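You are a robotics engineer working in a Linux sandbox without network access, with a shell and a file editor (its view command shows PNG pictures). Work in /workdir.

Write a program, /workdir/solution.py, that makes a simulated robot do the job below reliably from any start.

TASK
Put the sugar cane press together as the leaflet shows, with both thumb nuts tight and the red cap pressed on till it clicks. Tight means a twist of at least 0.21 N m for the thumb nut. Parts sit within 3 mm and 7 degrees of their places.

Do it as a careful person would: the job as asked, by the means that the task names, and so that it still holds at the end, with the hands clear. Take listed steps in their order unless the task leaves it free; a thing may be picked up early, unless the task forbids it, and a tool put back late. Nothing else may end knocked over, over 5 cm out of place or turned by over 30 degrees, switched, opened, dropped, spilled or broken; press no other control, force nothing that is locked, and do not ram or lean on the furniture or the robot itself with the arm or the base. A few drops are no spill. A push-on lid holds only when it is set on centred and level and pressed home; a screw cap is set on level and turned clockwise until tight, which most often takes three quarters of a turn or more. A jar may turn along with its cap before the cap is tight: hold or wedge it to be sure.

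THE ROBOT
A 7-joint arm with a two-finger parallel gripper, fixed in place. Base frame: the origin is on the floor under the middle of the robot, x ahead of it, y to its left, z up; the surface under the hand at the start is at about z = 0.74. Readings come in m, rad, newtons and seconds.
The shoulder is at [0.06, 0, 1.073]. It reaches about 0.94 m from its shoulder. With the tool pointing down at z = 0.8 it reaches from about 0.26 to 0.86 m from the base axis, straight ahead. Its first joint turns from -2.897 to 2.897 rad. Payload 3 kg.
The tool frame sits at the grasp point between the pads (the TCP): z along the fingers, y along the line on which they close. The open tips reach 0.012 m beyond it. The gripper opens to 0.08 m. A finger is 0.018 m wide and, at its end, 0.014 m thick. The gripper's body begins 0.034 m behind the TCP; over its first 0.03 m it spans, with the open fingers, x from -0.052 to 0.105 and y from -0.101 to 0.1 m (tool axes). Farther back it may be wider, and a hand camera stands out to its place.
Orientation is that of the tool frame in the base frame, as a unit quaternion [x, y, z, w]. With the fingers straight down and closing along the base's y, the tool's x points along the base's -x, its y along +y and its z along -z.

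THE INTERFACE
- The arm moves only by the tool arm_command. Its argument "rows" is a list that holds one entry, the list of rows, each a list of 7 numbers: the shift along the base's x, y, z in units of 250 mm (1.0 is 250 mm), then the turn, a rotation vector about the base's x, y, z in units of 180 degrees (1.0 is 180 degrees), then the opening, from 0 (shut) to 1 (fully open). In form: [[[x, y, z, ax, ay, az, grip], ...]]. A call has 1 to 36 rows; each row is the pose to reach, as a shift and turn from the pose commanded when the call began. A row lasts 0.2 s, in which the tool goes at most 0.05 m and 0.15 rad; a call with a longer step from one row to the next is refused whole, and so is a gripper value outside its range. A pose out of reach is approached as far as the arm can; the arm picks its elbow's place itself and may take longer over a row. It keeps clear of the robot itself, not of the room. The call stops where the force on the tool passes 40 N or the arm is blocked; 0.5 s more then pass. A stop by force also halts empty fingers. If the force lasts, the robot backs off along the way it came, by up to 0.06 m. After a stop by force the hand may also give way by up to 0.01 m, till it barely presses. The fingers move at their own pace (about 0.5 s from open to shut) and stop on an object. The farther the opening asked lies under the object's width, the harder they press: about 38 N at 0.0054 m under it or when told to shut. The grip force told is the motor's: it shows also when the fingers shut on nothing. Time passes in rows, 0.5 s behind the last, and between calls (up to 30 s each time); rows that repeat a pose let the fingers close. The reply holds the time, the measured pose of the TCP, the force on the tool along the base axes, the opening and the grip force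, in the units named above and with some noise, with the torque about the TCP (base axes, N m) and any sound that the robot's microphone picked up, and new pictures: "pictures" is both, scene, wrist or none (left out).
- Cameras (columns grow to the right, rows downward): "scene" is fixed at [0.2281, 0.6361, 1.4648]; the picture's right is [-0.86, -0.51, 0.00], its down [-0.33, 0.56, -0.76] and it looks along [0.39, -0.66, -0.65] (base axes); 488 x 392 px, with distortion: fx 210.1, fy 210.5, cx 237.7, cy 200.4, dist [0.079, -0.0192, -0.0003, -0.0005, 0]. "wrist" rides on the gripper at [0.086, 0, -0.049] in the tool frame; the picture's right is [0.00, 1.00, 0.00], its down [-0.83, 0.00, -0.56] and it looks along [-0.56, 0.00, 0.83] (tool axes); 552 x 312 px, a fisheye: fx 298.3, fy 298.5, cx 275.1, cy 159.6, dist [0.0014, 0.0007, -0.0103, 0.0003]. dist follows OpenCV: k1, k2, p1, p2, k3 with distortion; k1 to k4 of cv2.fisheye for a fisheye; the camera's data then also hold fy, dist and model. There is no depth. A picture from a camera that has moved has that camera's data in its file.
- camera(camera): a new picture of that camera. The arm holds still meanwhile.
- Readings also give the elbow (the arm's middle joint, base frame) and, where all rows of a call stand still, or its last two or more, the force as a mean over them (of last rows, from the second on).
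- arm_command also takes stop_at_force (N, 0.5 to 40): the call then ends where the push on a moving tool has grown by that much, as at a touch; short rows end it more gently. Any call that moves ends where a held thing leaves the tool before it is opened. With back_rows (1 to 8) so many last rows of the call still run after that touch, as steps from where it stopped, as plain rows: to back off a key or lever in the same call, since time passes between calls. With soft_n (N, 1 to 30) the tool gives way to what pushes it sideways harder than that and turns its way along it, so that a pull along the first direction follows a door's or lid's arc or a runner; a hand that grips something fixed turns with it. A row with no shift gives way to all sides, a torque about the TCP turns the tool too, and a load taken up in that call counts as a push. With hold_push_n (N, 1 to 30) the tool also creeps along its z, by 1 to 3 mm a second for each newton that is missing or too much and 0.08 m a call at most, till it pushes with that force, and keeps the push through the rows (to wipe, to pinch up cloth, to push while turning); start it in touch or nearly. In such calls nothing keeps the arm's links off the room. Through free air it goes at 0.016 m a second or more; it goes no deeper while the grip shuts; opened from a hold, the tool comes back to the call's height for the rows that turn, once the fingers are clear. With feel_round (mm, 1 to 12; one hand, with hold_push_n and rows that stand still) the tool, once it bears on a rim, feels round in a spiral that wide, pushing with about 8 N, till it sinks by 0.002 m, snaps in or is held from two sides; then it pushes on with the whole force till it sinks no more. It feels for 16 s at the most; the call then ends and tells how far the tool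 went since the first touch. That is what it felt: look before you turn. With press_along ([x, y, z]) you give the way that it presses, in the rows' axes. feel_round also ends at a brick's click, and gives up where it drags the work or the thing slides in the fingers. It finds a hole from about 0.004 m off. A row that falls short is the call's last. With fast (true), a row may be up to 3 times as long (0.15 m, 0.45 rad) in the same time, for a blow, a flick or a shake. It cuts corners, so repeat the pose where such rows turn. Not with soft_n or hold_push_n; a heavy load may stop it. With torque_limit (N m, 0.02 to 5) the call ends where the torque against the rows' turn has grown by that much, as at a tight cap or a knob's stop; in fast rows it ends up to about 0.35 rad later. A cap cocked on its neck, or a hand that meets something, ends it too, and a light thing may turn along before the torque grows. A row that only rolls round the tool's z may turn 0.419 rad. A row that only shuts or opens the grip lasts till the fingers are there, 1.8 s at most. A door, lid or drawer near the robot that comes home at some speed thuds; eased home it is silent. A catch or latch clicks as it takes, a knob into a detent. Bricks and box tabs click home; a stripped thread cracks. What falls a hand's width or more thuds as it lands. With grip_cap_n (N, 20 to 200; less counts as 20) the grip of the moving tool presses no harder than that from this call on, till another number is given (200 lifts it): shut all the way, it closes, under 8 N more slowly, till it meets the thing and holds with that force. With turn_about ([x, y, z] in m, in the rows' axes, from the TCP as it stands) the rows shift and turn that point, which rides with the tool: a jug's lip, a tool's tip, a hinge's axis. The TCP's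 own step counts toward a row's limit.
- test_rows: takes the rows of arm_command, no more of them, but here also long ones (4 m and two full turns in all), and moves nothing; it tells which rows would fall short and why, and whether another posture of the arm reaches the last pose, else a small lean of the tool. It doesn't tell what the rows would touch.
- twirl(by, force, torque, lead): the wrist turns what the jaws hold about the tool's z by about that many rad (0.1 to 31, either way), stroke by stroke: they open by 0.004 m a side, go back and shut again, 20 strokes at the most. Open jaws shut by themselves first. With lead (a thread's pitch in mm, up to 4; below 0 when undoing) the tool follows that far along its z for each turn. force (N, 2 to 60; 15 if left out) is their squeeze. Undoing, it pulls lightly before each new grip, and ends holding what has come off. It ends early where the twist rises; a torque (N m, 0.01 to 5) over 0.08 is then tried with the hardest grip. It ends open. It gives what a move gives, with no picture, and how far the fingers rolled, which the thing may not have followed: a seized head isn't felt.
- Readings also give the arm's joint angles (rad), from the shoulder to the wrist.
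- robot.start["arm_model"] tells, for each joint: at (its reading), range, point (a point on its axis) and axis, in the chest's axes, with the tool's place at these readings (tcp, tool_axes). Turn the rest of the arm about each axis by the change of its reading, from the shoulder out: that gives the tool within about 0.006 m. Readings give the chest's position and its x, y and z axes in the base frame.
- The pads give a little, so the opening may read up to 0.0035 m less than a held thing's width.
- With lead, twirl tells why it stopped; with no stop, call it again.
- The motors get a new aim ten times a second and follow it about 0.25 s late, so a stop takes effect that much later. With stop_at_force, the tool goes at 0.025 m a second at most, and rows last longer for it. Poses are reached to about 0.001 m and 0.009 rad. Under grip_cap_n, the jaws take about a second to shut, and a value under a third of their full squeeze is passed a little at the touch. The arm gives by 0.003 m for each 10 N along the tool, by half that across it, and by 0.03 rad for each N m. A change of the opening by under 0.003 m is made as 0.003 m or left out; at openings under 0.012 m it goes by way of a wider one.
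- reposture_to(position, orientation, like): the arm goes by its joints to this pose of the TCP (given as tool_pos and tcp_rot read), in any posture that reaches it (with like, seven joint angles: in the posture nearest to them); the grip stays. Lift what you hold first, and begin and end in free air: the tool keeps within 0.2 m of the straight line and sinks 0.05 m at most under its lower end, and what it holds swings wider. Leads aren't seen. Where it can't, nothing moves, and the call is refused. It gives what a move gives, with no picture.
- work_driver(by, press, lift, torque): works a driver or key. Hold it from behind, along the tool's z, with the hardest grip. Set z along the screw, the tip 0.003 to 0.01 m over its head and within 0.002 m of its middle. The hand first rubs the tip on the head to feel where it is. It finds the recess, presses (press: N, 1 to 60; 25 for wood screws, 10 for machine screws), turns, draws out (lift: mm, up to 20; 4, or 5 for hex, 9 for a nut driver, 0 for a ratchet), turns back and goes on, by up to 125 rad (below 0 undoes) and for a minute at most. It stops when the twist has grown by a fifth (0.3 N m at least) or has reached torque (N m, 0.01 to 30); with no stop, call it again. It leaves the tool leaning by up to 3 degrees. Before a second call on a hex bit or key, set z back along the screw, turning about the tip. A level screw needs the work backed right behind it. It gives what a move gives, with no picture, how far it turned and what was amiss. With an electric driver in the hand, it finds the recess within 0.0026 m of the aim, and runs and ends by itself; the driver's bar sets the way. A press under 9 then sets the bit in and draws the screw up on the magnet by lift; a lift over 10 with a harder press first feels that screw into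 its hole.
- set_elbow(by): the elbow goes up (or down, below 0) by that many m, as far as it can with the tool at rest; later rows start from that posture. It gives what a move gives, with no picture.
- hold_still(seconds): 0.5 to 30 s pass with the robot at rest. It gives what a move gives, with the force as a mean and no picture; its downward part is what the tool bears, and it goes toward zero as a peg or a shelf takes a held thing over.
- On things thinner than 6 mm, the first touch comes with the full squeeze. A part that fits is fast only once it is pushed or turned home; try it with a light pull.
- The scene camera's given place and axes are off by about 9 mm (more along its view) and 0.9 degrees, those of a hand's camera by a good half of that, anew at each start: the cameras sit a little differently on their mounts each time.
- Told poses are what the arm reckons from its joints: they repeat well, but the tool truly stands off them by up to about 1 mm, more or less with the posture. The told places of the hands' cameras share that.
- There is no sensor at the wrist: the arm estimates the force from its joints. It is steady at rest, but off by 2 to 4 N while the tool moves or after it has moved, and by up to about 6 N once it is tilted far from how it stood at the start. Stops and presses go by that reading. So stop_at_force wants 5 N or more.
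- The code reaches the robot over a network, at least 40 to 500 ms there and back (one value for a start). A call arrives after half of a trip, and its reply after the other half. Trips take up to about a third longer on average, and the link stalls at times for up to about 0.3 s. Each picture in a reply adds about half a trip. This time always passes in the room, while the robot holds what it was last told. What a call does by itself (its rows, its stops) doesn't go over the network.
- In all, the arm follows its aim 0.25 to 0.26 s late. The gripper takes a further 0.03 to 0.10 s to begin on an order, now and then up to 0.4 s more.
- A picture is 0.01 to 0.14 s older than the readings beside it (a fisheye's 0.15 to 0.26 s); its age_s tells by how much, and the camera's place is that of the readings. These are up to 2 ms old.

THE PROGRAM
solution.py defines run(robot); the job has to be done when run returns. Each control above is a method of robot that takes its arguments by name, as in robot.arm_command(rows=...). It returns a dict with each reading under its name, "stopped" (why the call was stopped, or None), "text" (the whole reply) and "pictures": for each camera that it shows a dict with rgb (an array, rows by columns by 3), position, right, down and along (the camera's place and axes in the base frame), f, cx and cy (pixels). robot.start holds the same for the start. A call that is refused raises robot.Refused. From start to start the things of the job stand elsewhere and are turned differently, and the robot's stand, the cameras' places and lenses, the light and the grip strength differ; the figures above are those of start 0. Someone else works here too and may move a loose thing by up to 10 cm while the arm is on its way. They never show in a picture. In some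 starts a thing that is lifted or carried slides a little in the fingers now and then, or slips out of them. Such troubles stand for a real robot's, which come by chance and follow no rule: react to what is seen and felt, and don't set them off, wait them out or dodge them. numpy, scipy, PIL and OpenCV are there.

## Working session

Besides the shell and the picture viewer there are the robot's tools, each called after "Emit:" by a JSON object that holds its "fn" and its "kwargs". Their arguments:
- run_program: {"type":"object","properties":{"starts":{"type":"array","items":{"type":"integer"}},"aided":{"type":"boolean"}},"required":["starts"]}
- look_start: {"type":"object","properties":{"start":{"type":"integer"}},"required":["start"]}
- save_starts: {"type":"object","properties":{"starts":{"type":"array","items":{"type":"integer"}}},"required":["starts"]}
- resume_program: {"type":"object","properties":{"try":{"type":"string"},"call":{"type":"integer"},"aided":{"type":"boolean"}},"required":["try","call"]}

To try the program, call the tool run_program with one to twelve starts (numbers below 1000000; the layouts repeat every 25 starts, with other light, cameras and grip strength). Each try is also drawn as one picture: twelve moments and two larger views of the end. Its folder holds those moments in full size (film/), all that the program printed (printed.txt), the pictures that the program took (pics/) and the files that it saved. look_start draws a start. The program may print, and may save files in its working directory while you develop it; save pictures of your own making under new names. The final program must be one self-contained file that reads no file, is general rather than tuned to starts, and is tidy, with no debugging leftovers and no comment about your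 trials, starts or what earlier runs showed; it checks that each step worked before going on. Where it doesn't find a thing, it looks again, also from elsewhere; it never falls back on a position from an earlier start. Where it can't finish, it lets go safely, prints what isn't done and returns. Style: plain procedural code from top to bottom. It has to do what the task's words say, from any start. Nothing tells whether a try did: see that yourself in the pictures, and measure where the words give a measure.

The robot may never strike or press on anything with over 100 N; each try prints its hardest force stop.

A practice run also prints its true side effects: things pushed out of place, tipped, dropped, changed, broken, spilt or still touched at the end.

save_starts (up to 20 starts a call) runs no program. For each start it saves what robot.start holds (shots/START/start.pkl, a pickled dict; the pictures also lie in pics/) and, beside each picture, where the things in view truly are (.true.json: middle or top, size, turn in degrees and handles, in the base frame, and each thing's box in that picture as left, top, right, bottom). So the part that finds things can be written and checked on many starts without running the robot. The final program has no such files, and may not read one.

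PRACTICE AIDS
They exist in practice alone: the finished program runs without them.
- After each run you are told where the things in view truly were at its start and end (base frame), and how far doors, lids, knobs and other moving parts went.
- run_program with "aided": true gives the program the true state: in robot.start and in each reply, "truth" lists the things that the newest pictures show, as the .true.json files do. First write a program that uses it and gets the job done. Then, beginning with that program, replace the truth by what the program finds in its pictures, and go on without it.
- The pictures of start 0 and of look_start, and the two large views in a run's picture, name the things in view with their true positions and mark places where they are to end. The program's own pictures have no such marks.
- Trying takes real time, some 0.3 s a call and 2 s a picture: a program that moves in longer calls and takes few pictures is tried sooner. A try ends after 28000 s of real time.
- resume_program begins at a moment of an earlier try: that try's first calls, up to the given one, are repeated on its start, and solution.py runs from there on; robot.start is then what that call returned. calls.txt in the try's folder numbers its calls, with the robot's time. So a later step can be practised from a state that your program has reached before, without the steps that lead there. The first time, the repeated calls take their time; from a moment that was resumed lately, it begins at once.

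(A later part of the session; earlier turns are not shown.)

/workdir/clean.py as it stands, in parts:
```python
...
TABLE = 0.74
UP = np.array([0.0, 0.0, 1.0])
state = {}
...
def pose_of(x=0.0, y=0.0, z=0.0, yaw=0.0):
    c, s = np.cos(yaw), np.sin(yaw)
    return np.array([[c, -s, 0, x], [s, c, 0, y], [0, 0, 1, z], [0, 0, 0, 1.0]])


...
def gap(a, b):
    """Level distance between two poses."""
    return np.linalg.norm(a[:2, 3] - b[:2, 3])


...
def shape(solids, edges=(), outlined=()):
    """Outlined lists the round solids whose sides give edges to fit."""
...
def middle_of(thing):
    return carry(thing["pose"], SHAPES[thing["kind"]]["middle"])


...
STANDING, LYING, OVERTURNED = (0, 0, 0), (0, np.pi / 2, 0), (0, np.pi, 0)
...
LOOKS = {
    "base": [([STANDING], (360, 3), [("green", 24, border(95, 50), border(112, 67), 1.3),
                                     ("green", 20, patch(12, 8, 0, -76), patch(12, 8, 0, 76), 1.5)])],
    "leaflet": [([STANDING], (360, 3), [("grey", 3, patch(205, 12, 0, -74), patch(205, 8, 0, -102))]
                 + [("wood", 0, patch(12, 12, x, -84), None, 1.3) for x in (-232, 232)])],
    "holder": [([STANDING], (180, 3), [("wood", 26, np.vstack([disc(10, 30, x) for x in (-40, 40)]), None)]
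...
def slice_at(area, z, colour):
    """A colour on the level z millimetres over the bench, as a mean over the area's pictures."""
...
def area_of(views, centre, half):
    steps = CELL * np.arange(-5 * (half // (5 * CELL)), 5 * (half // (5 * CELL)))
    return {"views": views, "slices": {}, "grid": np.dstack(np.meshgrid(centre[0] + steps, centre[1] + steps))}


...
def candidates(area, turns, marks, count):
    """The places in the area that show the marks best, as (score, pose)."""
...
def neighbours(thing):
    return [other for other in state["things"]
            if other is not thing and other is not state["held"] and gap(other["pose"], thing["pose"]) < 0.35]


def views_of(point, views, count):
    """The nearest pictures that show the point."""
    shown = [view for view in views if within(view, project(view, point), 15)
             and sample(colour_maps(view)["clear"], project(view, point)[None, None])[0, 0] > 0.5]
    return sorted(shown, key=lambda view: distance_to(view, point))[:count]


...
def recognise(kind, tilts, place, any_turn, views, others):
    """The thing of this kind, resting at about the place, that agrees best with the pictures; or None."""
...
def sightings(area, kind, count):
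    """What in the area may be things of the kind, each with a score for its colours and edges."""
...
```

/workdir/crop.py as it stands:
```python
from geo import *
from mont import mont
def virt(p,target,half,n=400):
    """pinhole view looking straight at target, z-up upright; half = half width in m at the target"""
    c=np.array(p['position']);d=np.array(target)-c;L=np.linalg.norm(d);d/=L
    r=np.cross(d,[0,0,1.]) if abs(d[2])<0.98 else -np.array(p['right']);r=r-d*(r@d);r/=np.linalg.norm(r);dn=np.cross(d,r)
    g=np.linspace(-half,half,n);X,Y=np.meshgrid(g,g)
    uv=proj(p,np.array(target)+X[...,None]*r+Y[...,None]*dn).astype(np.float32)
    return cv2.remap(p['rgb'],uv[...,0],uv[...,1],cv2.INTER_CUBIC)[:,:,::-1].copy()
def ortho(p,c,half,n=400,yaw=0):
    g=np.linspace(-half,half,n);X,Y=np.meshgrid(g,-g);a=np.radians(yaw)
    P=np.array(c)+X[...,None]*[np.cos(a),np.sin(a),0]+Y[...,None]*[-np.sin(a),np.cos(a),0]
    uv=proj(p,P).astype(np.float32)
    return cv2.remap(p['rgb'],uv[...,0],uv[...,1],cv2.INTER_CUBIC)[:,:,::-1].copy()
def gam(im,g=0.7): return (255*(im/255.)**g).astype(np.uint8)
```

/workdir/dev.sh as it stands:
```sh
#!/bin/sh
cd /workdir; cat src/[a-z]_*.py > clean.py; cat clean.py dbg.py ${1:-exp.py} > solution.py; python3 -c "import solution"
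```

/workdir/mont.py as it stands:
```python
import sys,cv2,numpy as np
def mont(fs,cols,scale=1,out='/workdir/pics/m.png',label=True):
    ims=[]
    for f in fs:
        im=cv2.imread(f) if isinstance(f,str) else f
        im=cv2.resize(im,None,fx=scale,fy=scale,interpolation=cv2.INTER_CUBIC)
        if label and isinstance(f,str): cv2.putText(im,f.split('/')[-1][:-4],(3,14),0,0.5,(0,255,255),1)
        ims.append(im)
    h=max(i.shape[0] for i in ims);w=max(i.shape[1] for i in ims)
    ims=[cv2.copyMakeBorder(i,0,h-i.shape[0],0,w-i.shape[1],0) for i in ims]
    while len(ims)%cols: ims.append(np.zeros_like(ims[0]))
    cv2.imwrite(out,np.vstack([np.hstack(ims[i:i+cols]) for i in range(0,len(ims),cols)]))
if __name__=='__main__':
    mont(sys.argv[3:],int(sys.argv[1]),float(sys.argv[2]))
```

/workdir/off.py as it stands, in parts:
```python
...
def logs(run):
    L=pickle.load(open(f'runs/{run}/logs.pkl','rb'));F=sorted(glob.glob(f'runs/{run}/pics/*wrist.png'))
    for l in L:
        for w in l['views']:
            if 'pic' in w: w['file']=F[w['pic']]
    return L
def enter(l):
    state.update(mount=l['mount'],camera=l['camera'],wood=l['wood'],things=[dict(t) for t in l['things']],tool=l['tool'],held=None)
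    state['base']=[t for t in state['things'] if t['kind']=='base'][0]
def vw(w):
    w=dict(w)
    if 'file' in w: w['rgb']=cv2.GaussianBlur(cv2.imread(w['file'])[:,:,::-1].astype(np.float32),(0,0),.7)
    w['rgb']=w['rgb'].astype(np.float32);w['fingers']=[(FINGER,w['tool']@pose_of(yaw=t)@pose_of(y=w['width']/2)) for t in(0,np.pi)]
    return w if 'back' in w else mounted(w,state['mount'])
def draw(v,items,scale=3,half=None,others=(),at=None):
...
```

```bash
cd /workdir && cat src/h_build.py dbg.py off.py lv.py t5.py t2.py emb.py
```

```text
# ---------------------------------------------------------------- the steps of the leaflet
# Each: the part, its seat in the base's frame (x, z, turn), and the height where it first meets the press.

STEPS = [
    ("bush", -SOCKET_X, 17, 0, RIM), ("bush", SOCKET_X, 17, 0, RIM),
    ("short roller", -SOCKET_X, 22, 0, 38), ("drive roller", SOCKET_X, 22, 15, 38),
    ("sleeve", -STUD_X, 30, 0, 134), ("sleeve", STUD_X, 30, 0, 134),
    ("plate", 0, 102, 0, 164),
    ("nut", -STUD_X, 121, 0, 134), ("nut", STUD_X, 121, 0, 134),
    ("gear", -SOCKET_X, 116, 0, 138), ("gear", SOCKET_X, 116, 15, 164),
    ("crank", SOCKET_X, 139.5, -75, 164),
    ("cap", SOCKET_X, 155, 0, 164),
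]
NUT_HOME = 114 * MM
DEPTH_SLACK = 4.5 * MM


def height_of(thing):
    return (state["tool"] @ thing["in hand"])[2, 3] - TABLE


def tool_over(thing, seat, height):
    return state["base"]["pose"] @ shifted(seat, UP * (height - seat[2, 3])) @ inverse(thing["in hand"])


def aim(thing, seat, entry):
    """Brings the held part just over its seat, with both measured anew."""
    travel(tool_over(thing, seat, entry + 0.02))
    view = look()
    measure_held(view)
    if not measure_base([view]):
        aside = carry(state["tool"], (0, 0.09 * np.sign(state["tool"][:2, 1] @ -state["tool"][:2, 3]), 0))
        travel(in_the_clear(shifted(state["tool"], aside - state["tool"][:3, 3] + UP * 0.02)))
        view = look()
        measure_held(view)
        if not measure_base([view]):
            raise Trouble("the base is not where it was", middle_of(state["base"]))
        travel(tool_over(thing, seat, entry + 0.02))
    settle(tool_over(thing, seat, entry + 0.005))


def lower(thing, height, force=8):
    """Lowers the held part till it touches; tells whether it has touched."""
    stopped = glide([shifted(state["tool"], UP * (height - height_of(thing)))], step=0.01, stop_at_force=force)
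    if not holds(thing):
        raise Trouble(f"the {thing['kind']} has left the fingers")
    return bool(stopped)


def insert(thing, seat, entry):
    """Lowers the held part into its seat, feeling for the way in where it does not go at once."""
    floor = seat[2, 3] - DEPTH_SLACK - 3 * MM
    for feels in (0, 2, 2):
        aim(thing, seat, entry)
        for feel in range(feels + 1):
            if feel:
                send([state["tool"]] * 3, hold_push_n=8, feel_round=4, press_along=[0, 0, -1])
            if not lower(thing, floor):
                raise Trouble(f"the {thing['kind']} meets no seat", middle_of(state["base"]))
            if height_of(thing) < seat[2, 3] + DEPTH_SLACK:
                return
        move(shifted(state["tool"], UP * (entry + 0.02 - height_of(thing))), step=0.01)
    raise Trouble(f"the {thing['kind']} does not go in")


def screw_down(seat):
    """Runs the nut down its stud till the twist rises, then gives it a last, firmer turn."""
    def twirl(height, by, torque):
        state["grip"] = GRIPS["nut"]["width"] * MM + 2 * MARGIN
        goal = hand_at(carry(state["base"]["pose"], (seat[0, 3], 0, height)), heading_of(state["tool"]))
        move(shifted(goal, UP * max(0, state["tool"][2, 3] - goal[2, 3])))
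        settle(goal)
        reply = note(state["robot"].twirl(by=by, force=30, torque=torque, lead=1.25))
        if state["width"] < 0.03:
            raise Trouble("the nut has left the stud")
        return "twist" in (reply["stopped"] or ""), reply["fingers rolled"]

    for _ in range(12):
        if twirl(135.5 * MM, 9.0, 0.26)[0]:
            twirl(134 * MM, 1.2, 0.4)
            tight, rolled = twirl(134 * MM, 2.0, 0.26)
            if tight and rolled < 1.0:
                return
    raise Trouble("the nut does not come tight")


def press_cap(thing, seat):
    for force in (15, 22, 30):
        if not state["clicked"]:
            lower(thing, seat[2, 3] - 0.01, force)
    if not state["clicked"]:
        raise Trouble("the cap does not click")


def do_step(kind, x, z, turn, entry):
    loose = [thing for thing in state["things"] if thing["kind"] == kind and "seat" not in thing]
    if not loose:
        raise Trouble(f"no {kind} is in sight")
    thing = min(loose, key=lambda thing: np.hypot(*thing["pose"][:2, 3]))
    seat = fetch(thing, pose_of(x * MM, 0, z * MM, turn * DEG))
    state["clicked"] = False
    insert(thing, seat, entry * MM)
    if kind == "cap":
        press_cap(thing, seat)
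    if kind == "nut":
        set_grip(state["width"] + 2 * MARGIN)
        state["held"] = None
        screw_down(seat)
        seat[2, 3] = NUT_HOME
    thing["seat"] = seat
    let_go(thing, state["base"]["pose"] @ seat)


# ---------------------------------------------------------------- the job

def rise(height):
    glide([within_reach(shifted(state["tool"], UP * max(0.0, TABLE + height - state["tool"][2, 3])))], step=0.015)


def free_hand():
    """Leaves the hand empty and clear; a part that is still held goes on a free spot."""
    thing = state["held"]
    if thing and holds(thing):
        rise(0.19 + state["tool"][2, 3] - TABLE - height_of(thing))
        plan = plan_setting_down({**thing, "pose": state["tool"] @ thing["in hand"]}, [(0, inverse(thing["in hand"]))])
        if plan:
            return set_down(thing, plan[1])
    if thing:
        forget(thing)
    state["held"] = None
    set_grip(state["width"] + MARGIN)
    rise(0.24)


def recover(trouble):
    point = trouble.args[1] if len(trouble.args) > 1 else state["tool"][:3, 3]
    free_hand()
    look_again(search(point))


def begin(robot):
    start = robot.start
    state.clear()
    state.update({"robot": robot, "grip": OPEN, "held": None, "things": [], "mount": np.zeros(6), "clicked": False,
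                  "shoulder": np.array(start["chest position"]) + start["arm_model"]["point"][0],
                  "mid roll": np.mean(start["arm_model"]["range"][6])})
    note(start)
    state["camera"] = inverse(state["tool"]) @ camera_told(start["pictures"]["wrist"])


def run(robot):
    begin(robot)
    steps, tries, trouble = list(STEPS), 0, None
    while steps and tries < 6:
        try:
            if "base" not in state:
                first_survey()
            elif trouble:
                recover(trouble)
            do_step(*steps[0])
            steps, tries, trouble = steps[1:], 0, None
        except (Trouble, robot.Refused) as error:
            print(f"{steps[0][0]}: {error.args[0]}")
            tries, trouble = tries + 1, error
    try:
        free_hand()
    except (Trouble, robot.Refused) as error:
        print(f"while letting go: {error.args[0]}")
    print("Not done: " + ", ".join(step[0] for step in steps) if steps else "The press is together.")

# ================= debug
import pickle, time, functools, traceback
np.set_printoptions(suppress=True, precision=1)
BASEKEYS = ('stopped','text','t','tool_pos','tcp_rot','contact_force','torque','gripper_width','grasp_force','joint angles','elbow','chest position','chest axes','pictures','truth','mean force',"joints allow a turn about the tool's z of", "arm_model", "fingers rolled", "strokes", "stops so far")
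D = dict(n=0, pic=0, logs=[], t=0)
def lite(t): return {k: (v.copy() if hasattr(v, "copy") else v) for k, v in t.items() if k != "views"}
def log(tag, thing, views=(), txt="", pose=None):
    D["n"] += 1; pose = thing["pose"] if pose is None else pose
    print(D["n"], round(D["t"]), tag, thing["kind"], txt)
    D["logs"].append(dict(n=D["n"], tag=tag, txt=txt, t=D["t"], tool=state["tool"], kind=thing["kind"], pose=pose.copy(), mount=state["mount"].copy(), thing=lite(thing),
        things=[lite(t) for t in state["things"]], camera=state["camera"], wood=state.get("wood"), views=[{k: v for k, v in w.items() if k not in ("colours", "fingers", "rgb")} for w in views]))
def wrapped(fn):
    def deco(g):
        globals()[fn.__name__] = lambda *a, **k: g(fn, *a, **k)
    return deco
def mm(v): return np.round(np.array(v) * 1000, 1)
def where(t): return f"{mm(middle_of(t) - (0, 0, TABLE))} up {t['pose'][2,2]:.2f} yaw {yaw_of(t['pose'])/DEG:.0f}"
@wrapped(note)
def _(f, reply):
    D["t"] = reply.get("t", 0); D["reply"] = reply
    if reply.get("pictures"): D["pic"] += 1
    for k, v in reply.items():
        if k not in BASEKEYS and not k.startswith("stopped"): print("  *", round(D["t"]), k, v)
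    st = reply.get("stopped")
    if st and "as much as was asked" not in st: print("  * stop", round(D["t"]), st[:90], mm(np.array(reply["tool_pos"]) - (0, 0, TABLE)))
    if "fingers rolled" in reply: print("  twirl", reply["fingers rolled"])
    return f(reply)
@wrapped(look)
def _(f):
    v = f(); v["pic"] = D["pic"] - 1; v["width"] = state["width"]; D["view"] = v; return v
@wrapped(take_stock)
def _(f, area):
    old = list(state["things"]); t0 = time.process_time(); r = f(area)
    if "bench" not in D: D["bench"] = state["bench"]
    log("stock", state["base"], area["views"], f"cpu {time.process_time()-t0:.0f} missing {[k for k in COUNTS if missing(k)]} " + "; ".join(f"{t['kind']} {t['agree']:.2f}" + (" " + where(t) if len(old) > 1 or not upright(t) else "") for t in state["things"] if not any(t is o for o in old))
        + (" DOUBT " + "; ".join(f"{t['kind']} {t['agree']:.2f} {t['score']:.2f} {where(t)}" for t in r[:4]) if r else ""))
    return r
@wrapped(forget)
def _(f, t): print("  forget", t["kind"], where(t)); f(t)
@wrapped(fit_resting)
def _(f, t, *a):
    r = f(t, *a); D["last"] = r; return r
@wrapped(refine)
def _(f, t, views):
    p = t["pose"]; r = f(t, views); q = D["last"]
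    log("located", q, views, f"{q['agree']:.2f} d {mm((q['pose']-p)[:2,3])} {turn_between(p,q['pose'])[2]/DEG:.0f}"); return r
@wrapped(measure_grip)
def _(f, t, hand, view):
    f(t, hand, view); log("gripped", t, [view], f"w {state['width']*1000:.1f} lean {tilt_of(state['tool'])[1]/DEG:.0f} {t['agree']:.2f} F {D['reply']['grasp_force']:.0f} at {mm(t['in hand'][:3,3])}", view["tool"] @ t["in hand"])
@wrapped(fit_in_hand)
def _(f, *a):
    r = f(*a); D.setdefault("fits", []).append(r); return r
@wrapped(measure_held)
def _(f, view):
    t = state["held"]; o = t["seen"]; D["fits"] = []; f(view); d, ag = max(D["fits"], key=lambda r: r[1]); pv = t["pivot"]
    log("held", t, [view], f"{ag:.2f} d {mm(((d-o)@pv)[:3,3])} rot {turn_between(o,d)/DEG} {'SLID' if t['seen'] is not o else ''} {'WIDE' if len(D['fits'])>1 else ''}", view["tool"] @ d)
@wrapped(fit)
def _(f, *a, **k):
    r = f(*a, **k); D["fit"] = r; return r
@wrapped(measure_base)
def _(f, views):
    p = state["base"]["pose"]; r = f(views); q, ag = D["fit"]
    log("base", state["base"], views, f"{ag:.2f} d {mm((q-p)[:2,3])} {turn_between(p,q)[2]/DEG:.2f}", q); return r
@wrapped(lower)
def _(f, t, *a):
    a0 = inverse(state["base"]["pose"]) @ state["tool"] @ t["in hand"]; r = f(t, *a); P = state["tool"] @ t["in hand"]
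    log("down", t, [], f"{r} from {mm(a0[:3,3])} to {mm((inverse(state['base']['pose']) @ P)[:3,3])} lean {tilt_of(state['tool'])[1]/DEG:.0f}", P); return r
@wrapped(set_down)
def _(f, t, place):
    f(t, place); log("set down", t, [], where(t) + f" tilt {np.arccos(min(1,place[2,2]))/DEG:.0f} lean {tilt_of(state['tool'])[1]/DEG:.0f}")
_run = run
def run(robot):
    try: (globals().get("experiment") or _run)(robot)
    except Exception: print(traceback.format_exc()[-1500:]); print("CRASH")
    print("END", round(D["t"]), "cpu", round(time.process_time()))
    if D["logs"]: D["logs"][0]["bench"] = D.get("bench")
    pickle.dump(D["logs"], open("logs.pkl", "wb")); print("\n" * 1500)
import sys,time,pickle,json,glob
import clean as s
from clean import *
from mont import mont
from crop import gam
np.set_printoptions(suppress=True,precision=2,linewidth=160)
CAMT=np.eye(4);CAMT[:3]=np.array([[0,1,0],[-0.8269,0,-0.5623],[-0.5623,0,0.8269],[0.086,0,-0.049]]).T
CAMT[:3,:3]=Rotation.from_matrix(CAMT[:3,:3]).as_matrix()
state.update(camera=CAMT,mount=np.zeros(6),shoulder=np.array([.06,0,1.073]),held=None,things=[],grip=.08,width=.08)
def mkview(p,width=0.08): return view_from(p,camera_told(p)@inverse(CAMT),width)
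NAME={'cane press base':'base','brass bush':'bush','spacer sleeve':'sleeve','gear wheel':'gear','top plate':'plate','thumb nut':'nut','spindle cap':'cap','roller holder':'holder','cane press leaflet':'leaflet'}
def tpose(t):
    k=NAME.get(t['name'],t['name']);y=t['yaw']*DEG;P=pose_of(*t['centre'][:2],TABLE,y)
    if k=='base': P=P@pose_of(y=.014)
    if k=='crank': P=P@pose_of(-.041)
    if t['tilt']: k='lying '+k
    return k,P
def truth(s): return json.load(open(f'/workdir/shots/{s%25}/pics/000_scene.true.json'))['things']
def logs(run):
    L=pickle.load(open(f'runs/{run}/logs.pkl','rb'));F=sorted(glob.glob(f'runs/{run}/pics/*wrist.png'))
    for l in L:
        for w in l['views']:
            if 'pic' in w: w['file']=F[w['pic']]
    return L
def enter(l):
    state.update(mount=l['mount'],camera=l['camera'],wood=l['wood'],things=[dict(t) for t in l['things']],tool=l['tool'],held=None)
    state['base']=[t for t in state['things'] if t['kind']=='base'][0]
def vw(w):
    w=dict(w)
    if 'file' in w: w['rgb']=cv2.GaussianBlur(cv2.imread(w['file'])[:,:,::-1].astype(np.float32),(0,0),.7)
    w['rgb']=w['rgb'].astype(np.float32);w['fingers']=[(FINGER,w['tool']@pose_of(yaw=t)@pose_of(y=w['width']/2)) for t in(0,np.pi)]
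    return w if 'back' in w else mounted(w,state['mount'])
def draw(v,items,scale=3,half=None,others=(),at=None):
    im=cv2.resize(gam(np.clip(v['rgb'],0,255).astype(np.uint8))[:,:,::-1],None,fx=scale,fy=scale,interpolation=cv2.INTER_CUBIC);allp=[]
    for form,pose in items:
        e=edges_seen(form,pose,v['camera'][:3,3],[*v['fingers'],*others]);u=project(v,carry(pose,e[:,:3]));allp.append(u)
        for q in u: cv2.circle(im,tuple(np.round((q+.5)*scale-.5).astype(int)),0,(0,255,255),1)
    if half:
        u=np.vstack(allp) if at is None else project(v,at)[None];c=(u.min(0)+u.max(0))/2*scale if len(u) else np.array([0.,0]);im=cv2.getRectSubPix(im,(2*half,2*half),tuple(map(float,c)))
    return im
# usage: lv.py rundir cols scale half n1 n2r n3.k ...   (half=0: whole picture; r: no overlay)
from off import *
if __name__=='__main__':
    L=logs(sys.argv[1]);ims=[];half=int(sys.argv[4])
    for n in sys.argv[5:]:
        raw=n.endswith('r');n=n.rstrip('r');k=-1
        if '.' in n: n,k=n.split('.');k=int(k)
        l=[x for x in L if x['n']==int(n)][0];state['mount']=l['mount'];v=vw(l['views'][k]);sc=float(sys.argv[3])
        items=[(SHAPES[l['kind']],l['pose'])] if l['kind'] in SHAPES else []
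        im=draw(v,[] if raw else items,sc,half,at=middle_of(l))
        cv2.putText(im,f"{l['n']} {l['tag']}",(3,14),0,.5,(255,255,255));ims.append(im)
    mont(ims,int(sys.argv[2]),1)
# offline planner check with true poses
from off import *
import data
from t2 import LEAF,HOLD
cal=pickle.load(open('cal.pkl','rb'))
def one(st):
    state['mount'],b=cal[st];V=[mkview(p) for p in data.views(st)];learn_wood(V[-4:],b);L=st%25;out=[];t0=time.time()
    area=area_of(V,b[:2,3],.64);bare=(slice_at(area,0,"wood")>0.3).astype(np.uint8)
    state["bench"]=area["grid"][::8,::8],cv2.distanceTransform(bare,cv2.DIST_L2,3)[::8,::8]*CELL
    state['base']=dict(kind='base',pose=b,seat=np.eye(4));T=[state['base']]+[dict(kind=k,pose=pose_of(*d[L][:2],TABLE,d[L][2]*DEG)) for k,d in (('leaflet',LEAF),('holder',HOLD))]
    state['things']=T
    for k,P in map(tpose,truth(st)):
        if k.startswith('lying'):
            k=k[6:];T.append(sightings(area_of(V,P[:2,3],.1),k,1)[0])
        elif k in GRIPS: T.append(dict(kind=k,pose=P))
    for kind,x,z,turn,entry in STEPS:
        thing=min([t for t in T if t['kind']==kind and 'seat' not in t],key=lambda t:np.hypot(*t['pose'][:2,3]));seat=pose_of(x*MM,0,z*MM,turn*DEG)
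        ln=lambda P:round(tilt_of(P)[1]/DEG)
        for _ in range(5):
            plan=plan_seating(thing,seat)
            if plan:
                if ln(plan[1]@plan[0]): out.append(f"{kind} direct {ln(thing['pose']@plan[0])}>{ln(plan[1]@plan[0])}")
                break
            plan=plan_setting_down(thing,ways_to_take(thing,LEANS))
            if plan: out.append(f"{kind} r{np.hypot(*thing['pose'][:2,3]):.2f} move {ln(thing['pose']@plan[0])}>{ln(plan[1]@plan[0])}");thing['pose']=plan[1];continue
            loose=[o for o in neighbours(thing) if "seat" not in o and o["kind"] in GRIPS]
            loose.sort(key=lambda o:(not ways_to_take(thing,LEANS,o),gap(o["pose"],thing["pose"])))
            for o in loose[:3]:
                plan=plan_setting_down(o,ways_to_take(o,LEANS),thing)
                if plan: out.append(f"{kind} BLOCKED by {o['kind']} {ln(o['pose']@plan[0])}");o['pose']=plan[1];break
            else: out.append(f"{kind} FAIL {thing['pose'][:2,3]}");break
        if kind=='nut': seat[2,3]=.114
        thing['seat']=seat;thing['pose']=b@seat
    return f"L{L} {time.time()-t0:.0f}s "+"; ".join(out)
if __name__=='__main__':
    from multiprocessing import Pool
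    cv2.setNumThreads(1)
    for r in Pool(2).imap(one,data.ST): print(r)
from off import *
cal=pickle.load(open('cal.pkl','rb'));D={}
LEAF={0:(.939,.03,-90),1:(.713,.685,-45),4:(.937,.086,-88),5:(.815,-.504,-135),8:(.973,.231,-89),10:(.747,-.587,-134),12:(.94,.119,-90),14:(.939,.056,-88),16:(.939,.03,-90),21:(.939,.13,-90),22:(.939,.03,-90),24:(.942,.049,-91)}
HOLD={0:(.716,.244,-67),1:(.428,.704,-45),4:(.75,.295,-90),5:(.845,-.216,-135),8:(.8,.445,-90),10:(.774,-.287,-135),12:(.75,.295,-90),14:(.75,.295,-90),16:(.75,.245,-90),22:(.75,.245,-90),21:(.75,.345,-90),24:(.762,.239,-80)}
if __name__=='__main__':
  PR={'base':frame(50,35,14)[:,:3],'plate':frame(90,13,12)[:,:3],'crank':line((20,0,7),(60,0,7))[:,:3],'gear':ring(16,12)[:,:3],'nut':ring(10,15)[:,:3],'cap':ring(6,15)[:,:3],'bush':ring(10.5,21)[:,:3],'sleeve':ring(8.5,72)[:,:3],'short roller':ring(12,40)[:,:3],'drive roller':ring(12,40)[:,:3]}
  for st in data.ST:
    V=[mkview(p) for p in data.views(st)];state['mount'],b=cal[st]
    ring0=carry(b,frame(135,100,0)[:,:3]*MM)
    wood=np.median(np.vstack([sample(v['rgb'],project(v,ring0)[None])[0] for v in V[-4:]]),0);print(np.round(wood),end='')
    def add(k,P):
        for v in V:
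            u=project(v,P);ok=within(v,u)&(u[:,1]<235)
            if ok.any():
                l=np.log((sample(v['rgb'],u[ok][None])[0]+4)/(wood+4));D.setdefault(k,[]).append(np.c_[l[:,0]-l[:,1],l[:,1]-l[:,2],l[:,1]])
    for k,P in map(tpose,data.truth(st)):
        if k in PR: add(k,carry(P,PR[k]*MM))
        if k=='crank': add('handle',carry(P,line((85,0,25),(85,0,50))[:,:3]*MM))
        if k=='base': add('socket',carry(P,ring(12.5,25,24)[:,:3]*MM))
        if k in('nut','gear'): add('wood near',carry(P,ring(24 if k=='nut' else 38,0)[:,:3]*MM))
        if 'roller' in k and 'lying' not in k: add(k+' top',carry(P,ring(14,76)[:,:3]*MM))
    x,y,a=HOLD[st%25];add('holder',carry(pose_of(x,y,TABLE,a*DEG),frame(60,25,26)[:,:3]*MM))
    x,y,a=LEAF[st%25];L=pose_of(x,y,TABLE,a*DEG);add('leaf',carry(L,frame(150,30,130)[:,:3]*MM));add('wood far',carry(L,frame(500,100,0,10)[:,:3]*MM+[0,-.55,0]))
  print()
  for k,v in D.items():
    v=np.vstack(v);print(f'{k:18s}',*[np.round(np.percentile(v[:,i],[3,15,50,85,97]),2) for i in range(3)])
# emb.py rundir [n] -> prints python that restores the state at log n
import sys,pickle
L=pickle.load(open(f'runs/{sys.argv[1]}/logs.pkl','rb'));l=L[-1] if len(sys.argv)<3 else [x for x in L if x['n']==int(sys.argv[2])][0]
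print(f'''def restore(robot):
    state.clear(); state.update(robot=robot, grip=OPEN, held=None, clutter=np.zeros((0, 3)), truth=[], surveyed=True, shoulder=np.array([0.06, 0, 1.073]))
    state["mid roll"] = -0.785; state["camera"] = np.array([[0,-.83,-.56,.086],[1,0,0,0],[0,-.56,.83,-.049],[0,0,0,1]]); note(robot.start); state["grip"] = state["width"]
    state["mount"] = np.array({l["mount"].tolist()})
    state["things"] = [dict(kind=k, pose=np.array(p)) for k, p in {[(k,p.round(6).tolist()) for k,p in l["things"]]}]
    state["base"] = b = [t for t in state["things"] if t["kind"] == "base"][0]
    for t in state["things"]:
        if t is not b and t["pose"][2, 3] > TABLE + .01 and gap(t["pose"], b["pose"]) < .1: t["seat"] = inverse(b["pose"]) @ t["pose"]
''')
```

View /workdir/start0/pics/000_scene.png

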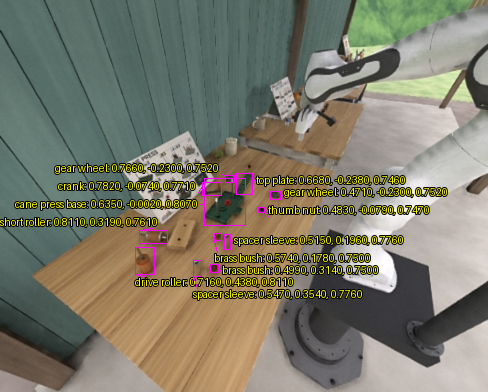

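```bash
cd /workdir && cat exp.py; ./dev.sh; cat data.py; ls runs; ls shots
```

```text
import glob,json,numpy as np
from geo import *
ST=[25,26,29,30,33,35,37,39,41,46,47,49]
def views(s): return [load(f) for f in sorted(glob.glob(f'/workdir/runs/008_start{s}/pics/*wrist.png'))[1:]]
def truth(s): return json.load(open(f'/workdir/shots/{s%25}/pics/000_scene.true.json'))['things']
002_start1
004_start0
005_start0
006_start10
006_start3
007_start3
008_start25
008_start26
008_start29
008_start30
008_start33
008_start35
008_start37
008_start39
008_start41
008_start46
008_start47
008_start49
009_start3
010_start3
011_start3
012_start3
013_start3
014_start3
015_start3
016_start3
017_start3
018_start3
019_start1
019_start2
019_start6
020_start6
0
1
10
11
12
13
14
15
16
17
18
19
2
20
21
22
23
24
3
4
5
6
7
8
9
```

Emit:
{"fn": "run_program", "kwargs": {"starts": [6]}}

```text
start 6: the program ran to its end; ended at 249 s after 130 calls; force stops 0; side effects: none; picture: runs/021_start6/film.png
truly, at the start (base frame, m): cane press base middle [0.644, 0.077, 0.807], turned -86.0 degrees; brass bush middle [0.551, 0.383, 0.75], turned 76.0 degrees; short roller middle [0.772, 0.176, 0.798], turned -22.0 degrees; spacer sleeve middle [0.611, 0.535, 0.776], turned -7.0 degrees; gear wheel middle [0.802, -0.216, 0.752], turned -27.0 degrees; brass bush middle [0.461, 0.013, 0.75], turned -24.0 degrees; drive roller middle [0.486, 0.07, 0.811], turned -93.0 degrees; spacer sleeve middle [0.583, 0.306, 0.776], turned 155.0 degrees; gear wheel middle [0.466, -0.076, 0.752], turned -50.0 degrees; top plate middle [0.601, -0.197, 0.746], turned -89.0 degrees; crank middle [0.708, -0.131, 0.771], turned 81.0 degrees; thumb nut middle [0.786, -0.138, 0.747], turned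 -42.0 degrees; thumb nut middle [0.69, -0.332, 0.747], turned -50.0 degrees; spindle cap middle [0.438, -0.182, 0.748], turned -66.0 degrees
truly, at the end (base frame, m): cane press base middle [0.644, 0.077, 0.807], turned -86.0 degrees; brass bush middle [0.551, 0.383, 0.75], turned 76.0 degrees; short roller middle [0.772, 0.176, 0.798], turned -22.0 degrees; spacer sleeve middle [0.611, 0.535, 0.776], turned -7.0 degrees; gear wheel middle [0.802, -0.216, 0.752], turned -27.0 degrees; brass bush middle [0.461, 0.013, 0.75], turned -24.0 degrees; drive roller middle [0.486, 0.07, 0.811], turned -93.0 degrees; spacer sleeve middle [0.583, 0.306, 0.776], turned 155.0 degrees; gear wheel middle [0.466, -0.076, 0.752], turned -50.0 degrees; top plate middle [0.601, -0.197, 0.746], turned -89.0 degrees; crank middle [0.708, -0.131, 0.771], turned 81.0 degrees; thumb nut middle [0.786, -0.138, 0.747], turned -42.0 degrees; thumb nut middle [0.69, -0.332, 0.747], turned -50.0 degrees; spindle cap middle [0.438, -0.182, 0.748], turned -66.0 degrees
)
bush: a move fell short (None)
  * 236 out of reach, approached as far as the arm can row 5 (row 5: the arm would meet the robot's body; short by 0.003 m and 0.087 rad)
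bush: a move fell short (None)
  * 239 out of reach, approached as far as the arm can row 1 (row 1: the arm would meet the robot's body; short by 0.008 m and 0.087 rad)
bush: a move fell short (None)
  * 242 out of reach, approached as far as the arm can row 1 (row 1: the arm would meet the robot's body; short by 0.008 m and 0.087 rad)
bush: a move fell short (None)
  * 244 out of reach, approached as far as the arm can row 1 (row 1: the arm would meet the robot's body; short by 0.008 m and 0.087 rad)
bush: a move fell short (None)
  * 247 out of reach, approached as far as the arm can row 1 (row 1: the arm would meet the robot's body; short by 0.008 m and 0.087 rad)
bush: a move fell short (None)
Not done: bush, bush, short roller, drive roller, sleeve, sleeve, plate, nut, nut, gear, gear, crank, cap
END 249 cpu 68
```

```bash
cd /workdir && grep -v '^$' runs/021_start6/printed.txt | cut -c1-400; sed -n 1,140p runs/021_start6/calls.txt | cut -c1-160 | tail -75
```

```text
1 68 stock base cpu 46 missing ['short roller', 'sleeve'] leaflet 0.77; holder 0.71; drive roller 0.58; plate 0.66; crank 0.51; gear 0.75; gear 0.57; bush 0.73; bush 0.68; nut 0.67; nut 0.64; cap 0.79 DOUBT short roller 0.17 0.14 [784.6 181.2  47.8] up 1.00 yaw -1; short roller 0.18 0.11 [800.1 189.3  47.8] up 1.00 yaw 27; short roller 0.15 0.10 [810.5 166.   22.2] up 0.00 yaw 125; short roller 0.
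2 111 stock base cpu 1 missing ['short roller', 'sleeve']  DOUBT sleeve 0.22 0.14 [223.2 501.7  36. ] up 1.00 yaw 0; sleeve 0.19 0.11 [446.5 720.4  11. ] up 0.00 yaw 98; sleeve 0.16 0.10 [474.6 749.5  36. ] up 1.00 yaw 0; sleeve 0.13 0.09 [388.6 716.8  36. ] up 1.00 yaw 0
3 126 stock base cpu 1 missing ['short roller', 'sleeve'] sleeve 0.66 [610.9 534.4  36. ] up 1.00 yaw 0 DOUBT sleeve 0.23 0.15 [771.  750.9  36. ] up 1.00 yaw 0; sleeve 0.19 0.11 [727.1 700.3  36. ] up 1.00 yaw 0; sleeve 0.14 0.10 [644.2 529.5  11. ] up 0.00 yaw 120; sleeve 0.16 0.09 [675.6 498.1  11. ] up 0.00 yaw 148
4 142 stock base cpu 1 missing ['short roller', 'sleeve']  DOUBT sleeve 0.28 0.20 [ 973.2 -532.    36. ] up 1.00 yaw 0; sleeve 0.13 0.09 [ 957.5 -548.    36. ] up 1.00 yaw 0; sleeve 0.11 0.08 [ 790.8 -615.1   11. ] up 0.00 yaw 127; sleeve 0.10 0.07 [ 777.3 -597.9   36. ] up 1.00 yaw 0
5 212 base base 0.67 d [-0.5  0.2] -0.01
6 212 stock base cpu 8 missing ['sleeve'] short roller 0.54 [772.3 175.6  47.8] up 1.00 yaw 60 DOUBT sleeve 0.34 0.27 [ 230.5 -172.4   11. ] up 0.00 yaw 90; sleeve 0.15 0.11 [915.7 653.1  36. ] up 1.00 yaw 0
  * 233 out of reach, approached as far as the arm can row 9 (row 9: the arm would meet the robot's body; short by 0.003 m and 0.105 rad)
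bush: a move fell short (None)
  * 236 out of reach, approached as far as the arm can row 5 (row 5: the arm would meet the robot's body; short by 0.003 m and 0.087 rad)
bush: a move fell short (None)
  * 239 out of reach, approached as far as the arm can row 1 (row 1: the arm would meet the robot's body; short by 0.008 m and 0.087 rad)
bush: a move fell short (None)
  * 242 out of reach, approached as far as the arm can row 1 (row 1: the arm would meet the robot's body; short by 0.008 m and 0.087 rad)
bush: a move fell short (None)
  * 244 out of reach, approached as far as the arm can row 1 (row 1: the arm would meet the robot's body; short by 0.008 m and 0.087 rad)
bush: a move fell short (None)
  * 247 out of reach, approached as far as the arm can row 1 (row 1: the arm would meet the robot's body; short by 0.008 m and 0.087 rad)
bush: a move fell short (None)
Not done: bush, bush, short roller, drive roller, sleeve, sleeve, plate, nut, nut, gear, gear, crank, cap
END 249 cpu 68
56 134.8 s arm_command
57 135.8 s arm_command
58 138.0 s arm_command
59 139.0 s arm_command
60 141.1 s arm_command
61 142.1 s arm_command
62 147.4 s arm_command
63 148.4 s arm_command
64 150.4 s arm_command
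65 151.4 s arm_command
66 152.9 s arm_command
67 153.9 s arm_command
68 155.8 s arm_command
69 156.8 s arm_command
70 158.3 s arm_command
71 159.3 s arm_command
72 161.3 s arm_command
73 162.3 s arm_command
74 163.7 s arm_command
75 164.8 s arm_command
76 166.6 s arm_command
77 167.6 s arm_command
78 169.1 s arm_command
79 170.1 s arm_command
80 172.1 s arm_command
81 173.2 s arm_command
82 174.8 s arm_command
83 175.8 s arm_command
84 177.7 s arm_command
85 178.7 s arm_command
86 180.6 s arm_command
87 181.6 s arm_command
88 183.5 s arm_command
89 184.5 s arm_command
90 185.9 s arm_command
91 187.0 s arm_command
92 189.0 s arm_command
93 190.0 s arm_command
94 191.5 s arm_command
95 192.5 s arm_command
96 194.5 s arm_command
97 195.5 s arm_command
98 197.0 s arm_command
99 198.0 s arm_command
100 200.0 s arm_command
101 201.0 s arm_command
102 202.5 s arm_command
103 203.5 s arm_command
104 205.3 s arm_command
105 206.4 s arm_command
106 207.8 s arm_command
107 208.8 s arm_command
108 210.8 s arm_command
109 211.8 s arm_command
110 227.2 s arm_command
111 229.5 s arm_command
112 230.5 s arm_command
113 233.0 s arm_command
114 234.0 s arm_command
115 234.8 s arm_command
116 236.5 s arm_command
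117 237.5 s arm_command
118 238.3 s arm_command
119 239.2 s arm_command
120 240.2 s arm_command
121 241.0 s arm_command
122 241.8 s arm_command
123 242.8 s arm_command
124 243.6 s arm_command
125 244.5 s arm_command
126 245.5 s arm_command
127 246.3 s arm_command
128 247.1 s arm_command
129 248.1 s arm_command
130 248.9 s arm_command
```

```bash
cd /workdir && cat > t6.py <<'E'
from off import *
L=logs(sys.argv[1]);l=[x for x in L if x['n']==int(sys.argv[2])][0];enter(l);V=[vw(w) for w in l['views']]
kind=sys.argv[3];P=pose_of(float(sys.argv[4]),float(sys.argv[5]),TABLE)
area=area_of(V,P[:2,3],.1)
for tilts,turns,marks in LOOKS[kind]:
    print([(round(s,2),p[:2,3]) for s,p in candidates(area,turns,marks,3)])
vs=views_of(P[:3,3]+UP*.04,V,8)
state['things']=[t for t in state['things'] if gap(t['pose'],P)>.01]
t=recognise(kind,[STANDING],P,False,vs[:4],neighbours({'pose':P}));print(t and t['agree'])
mont([draw(v,[],3,110,at=P[:3,3]+UP*.04) for v in vs],4,1)
E
python3 t6.py 021_start6 1 sleeve .583 .306; cp pics/m.png pics/a.png;  python3 t6.py 021_start6 1 sleeve .611 .535; python3 t6.py 021_start6 1 'short roller' .772 .176; python3 -c "
import cv2,numpy as np
a=cv2.imread('pics/a.png');b=cv2.imread('pics/m.png');w=max(a.shape[1],b.shape[1]);cv2.imwrite('pics/m.png',np.vstack([np.pad(x,((0,0),(0,w-x.shape[1]),(0,0))) for x in (a,b)]))"
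```

```text
[(0.29, array([0.58, 0.31])), (0.16, array([0.56, 0.34]))]
[]
0.7634136
[(0.17, array([0.61, 0.52])), (0.16, array([0.6 , 0.54]))]
[(0.2, array([0.64, 0.56]))]
0.64713436
[(0.49, array([0.78, 0.18])), (0.32, array([0.77, 0.16])), (0.26, array([0.77, 0.2 ]))]
[(0.29, array([0.81, 0.16])), (0.15, array([0.82, 0.23]))]
0.5965177
```

View /workdir/pics/m.png

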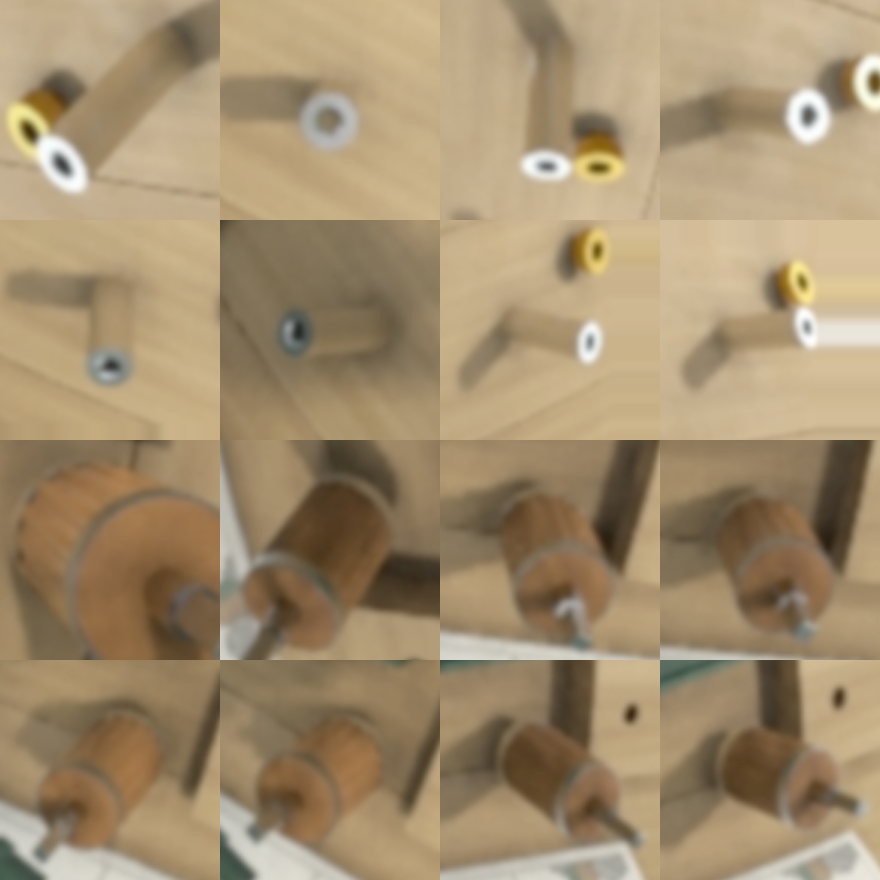

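```bash
cd /workdir && cat t3.py; cat > t7.py <<'E'
from off import *
L=logs(sys.argv[1]);l=[x for x in L if x['n']==int(sys.argv[2])][0];enter(l);V=[vw(w) for w in l['views']]
area=area_of(V,state['base']['pose'][:2,3],.64)
for kind in sys.argv[3:]:
  for tilts,turns,marks in LOOKS[kind]:
    print(kind,[(round(s,2),p[:2,3]) for s,p in candidates(area,turns,marks,10)])
  t0=time.time();print([(round(t['agree'],2),middle_of(t)[:2],t['pose'][2,2].round(1)) for t in sightings(area,kind,7)],time.time()-t0)
ims=[cv2.cvtColor((255*slice_at(area,z,c)).astype(np.uint8),cv2.COLOR_GRAY2BGR) for z,c in((72,'grey'),(73,'steel'))]
mont(ims,2,1)
E
python3 t7.py 021_start6 1 sleeve 'short roller'
```

```text
from off import *
import data
from t2 import LEAF,HOLD
cal=pickle.load(open('cal.pkl','rb'))
def one(st):
    state['mount'],b=cal[st];V=[mkview(p) for p in data.views(st)];learn_wood(V[-4:],b);t0=time.time()
    T=[tpose(t) for t in truth(st)];L=st%25
    T=[(k.replace('lying ',''),P) for k,P in T if k not in('leaflet','holder','base')]+[(k,pose_of(*d[L][:2],TABLE,d[L][2]*DEG)) for k,d in (('leaflet',LEAF),('holder',HOLD))]
    state['things']=[dict(kind='base',pose=b)];area=area_of(V,b[:2,3],.62);out=[]
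    for kind in LOOKS:
        S=sightings(area,kind,7 if kind=="sleeve" else 4);TT=[carry(P,SHAPES[k]['middle'])[:2] for k,P in T if k==kind]
        for x in S: x['d']=min([np.linalg.norm(middle_of(x)[:2]-t) for t in TT]+[9]);x['true']=x['d']<(.02 if kind=='leaflet' else .008 if "roller" not in kind else .03)
        good=[]
        for x in sorted([x for x in S if x['true']],key=lambda x:-x['agree']*x['colour']):
            if not any(gap(x['pose'],g['pose'])<.09 and np.linalg.norm(middle_of(x)-middle_of(g))<.03 for g in good): good.append(x)
        bad=[x for x in S if not x['true'] and not clashes(x,good)]
        out.append((kind,len(TT),[(x['colour'],x['agree'],x['pose'][2,2]) for x in good],[(x['colour'],x['agree'],x['pose'][2,2],middle_of(x)[:2]) for x in bad]))
        state['things']+=good
    return st,out,time.time()-t0
if __name__=='__main__':
    from multiprocessing import Pool
    cv2.setNumThreads(1)
    R=Pool(2).map(one,data.ST);pickle.dump(R,open('t3.pkl','wb'));print([round(r[2]) for r in R])
    for i,kind in enumerate(LOOKS):
        G=[(g[0],g[1],g[2],st) for st,o,_ in R for g in o[i][2]];B=[(b[0],b[1],b[2],st,b[3]) for st,o,_ in R for b in o[i][3]]
        print(kind,'missed',[st for st,o,_ in R if len(o[i][2])<o[i][1]],'notup',[g[3] for g in G if g[2]<.9])
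        print('  T',' '.join('%.2f/%.2f:%d'%(g[0],g[1],g[3]) for g in sorted(G,key=lambda g:g[0]*g[1]**2)[:6]),'| min c %.2f a %.2f'%(min([g[0] for g in G]+[9]),min([g[1] for g in G]+[9])))
        print('  F',' '.join('%.2f/%.2f:%d%s%s'%(g[0],g[1],g[3],'' if g[2]>.9 else 'L',np.round(g[4],2)) for g in sorted(B,key=lambda g:-g[0]*g[1]**2)[:4]))
sleeve [(0.41, array([ 0.95, -0.55])), (0.36, array([ 0.96, -0.53])), (0.31, array([ 0.27, -0.11])), (0.3, array([ 0.98, -0.51])), (0.3, array([ 0.26, -0.16])), (0.29, array([ 0.85, -0.07])), (0.28, array([ 0.26, -0.14])), (0.24, array([0.97, 0.58])), (0.24, array([0.58, 0.31])), (0.22, array([0.97, 0.6 ]))]
sleeve [(0.64, array([0.29, 0.7 ])), (0.64, array([0.41, 0.7 ])), (0.64, array([0.55, 0.7 ])), (0.64, array([0.38, 0.7 ])), (0.64, array([0.52, 0.7 ])), (0.64, array([0.5, 0.7])), (0.64, array([0.32, 0.7 ])), (0.64, array([0.57, 0.7 ])), (0.64, array([0.43, 0.7 ])), (0.64, array([0.47, 0.7 ]))]
[(np.float32(0.26), array([0.29, 0.71]), np.float64(0.0)), (np.float32(0.25), array([0.55, 0.7 ]), np.float64(0.0)), (np.float32(0.25), array([0.32, 0.71]), np.float64(0.0)), (np.float32(0.31), array([ 0.98, -0.52]), np.float64(1.0)), (np.float32(0.24), array([0.52, 0.7 ]), np.float64(0.0)), (np.float32(0.23), array([0.4 , 0.71]), np.float64(0.0)), (np.float32(0.23), array([0.38, 0.71]), np.float64(0.0)), (np.float32(0.27), array([ 0.96, -0.53]), np.float64(1.0)), (np.float32(0.22), array([0.51, 0.7 ]), np.float64(0.0)), (np.float32(0.12), array([ 0.26, -0.16]), np.float64(1.0)), (np.float32(0.08), array([ 0.94, -0.55]), np.float64(1.0))] 1.8538053035736084
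short roller [(0.49, array([0.79, 0.18])), (0.3, array([0.77, 0.16])), (0.29, array([0.78, 0.2 ])), (0.19, array([ 0.71, -0.09])), (0.19, array([0.8 , 0.19])), (0.19, array([0.79, 0.16])), (0.18, array([0.76, 0.19])), (0.17, array([ 0.71, -0.07]))]
short roller [(0.28, array([0.81, 0.16])), (0.23, array([ 0.73, -0.11])), (0.18, array([ 0.73, -0.08])), (0.16, array([0.82, 0.23]))]
[(np.float32(0.17), array([0.78, 0.18]), np.float64(1.0)), (np.float32(0.18), array([0.8 , 0.19]), np.float64(1.0)), (np.float32(0.15), array([0.81, 0.17]), np.float64(0.0)), (np.float32(0.15), array([0.77, 0.16]), np.float64(1.0)), (np.float32(0.16), array([0.81, 0.23]), np.float64(0.0)), (np.float32(0.11), array([0.78, 0.19]), np.float64(1.0)), (np.float32(0.13), array([0.79, 0.16]), np.float64(1.0)), (np.float32(0.12), array([0.76, 0.18]), np.float64(1.0)), (np.float32(0.07), array([ 0.73, -0.11]), np.float64(0.0)), (np.float32(0.06), array([ 0.73, -0.08]), np.float64(0.0)), (np.float32(0.06), array([ 0.71, -0.09]), np.float64(1.0))] 5.391788721084595
```

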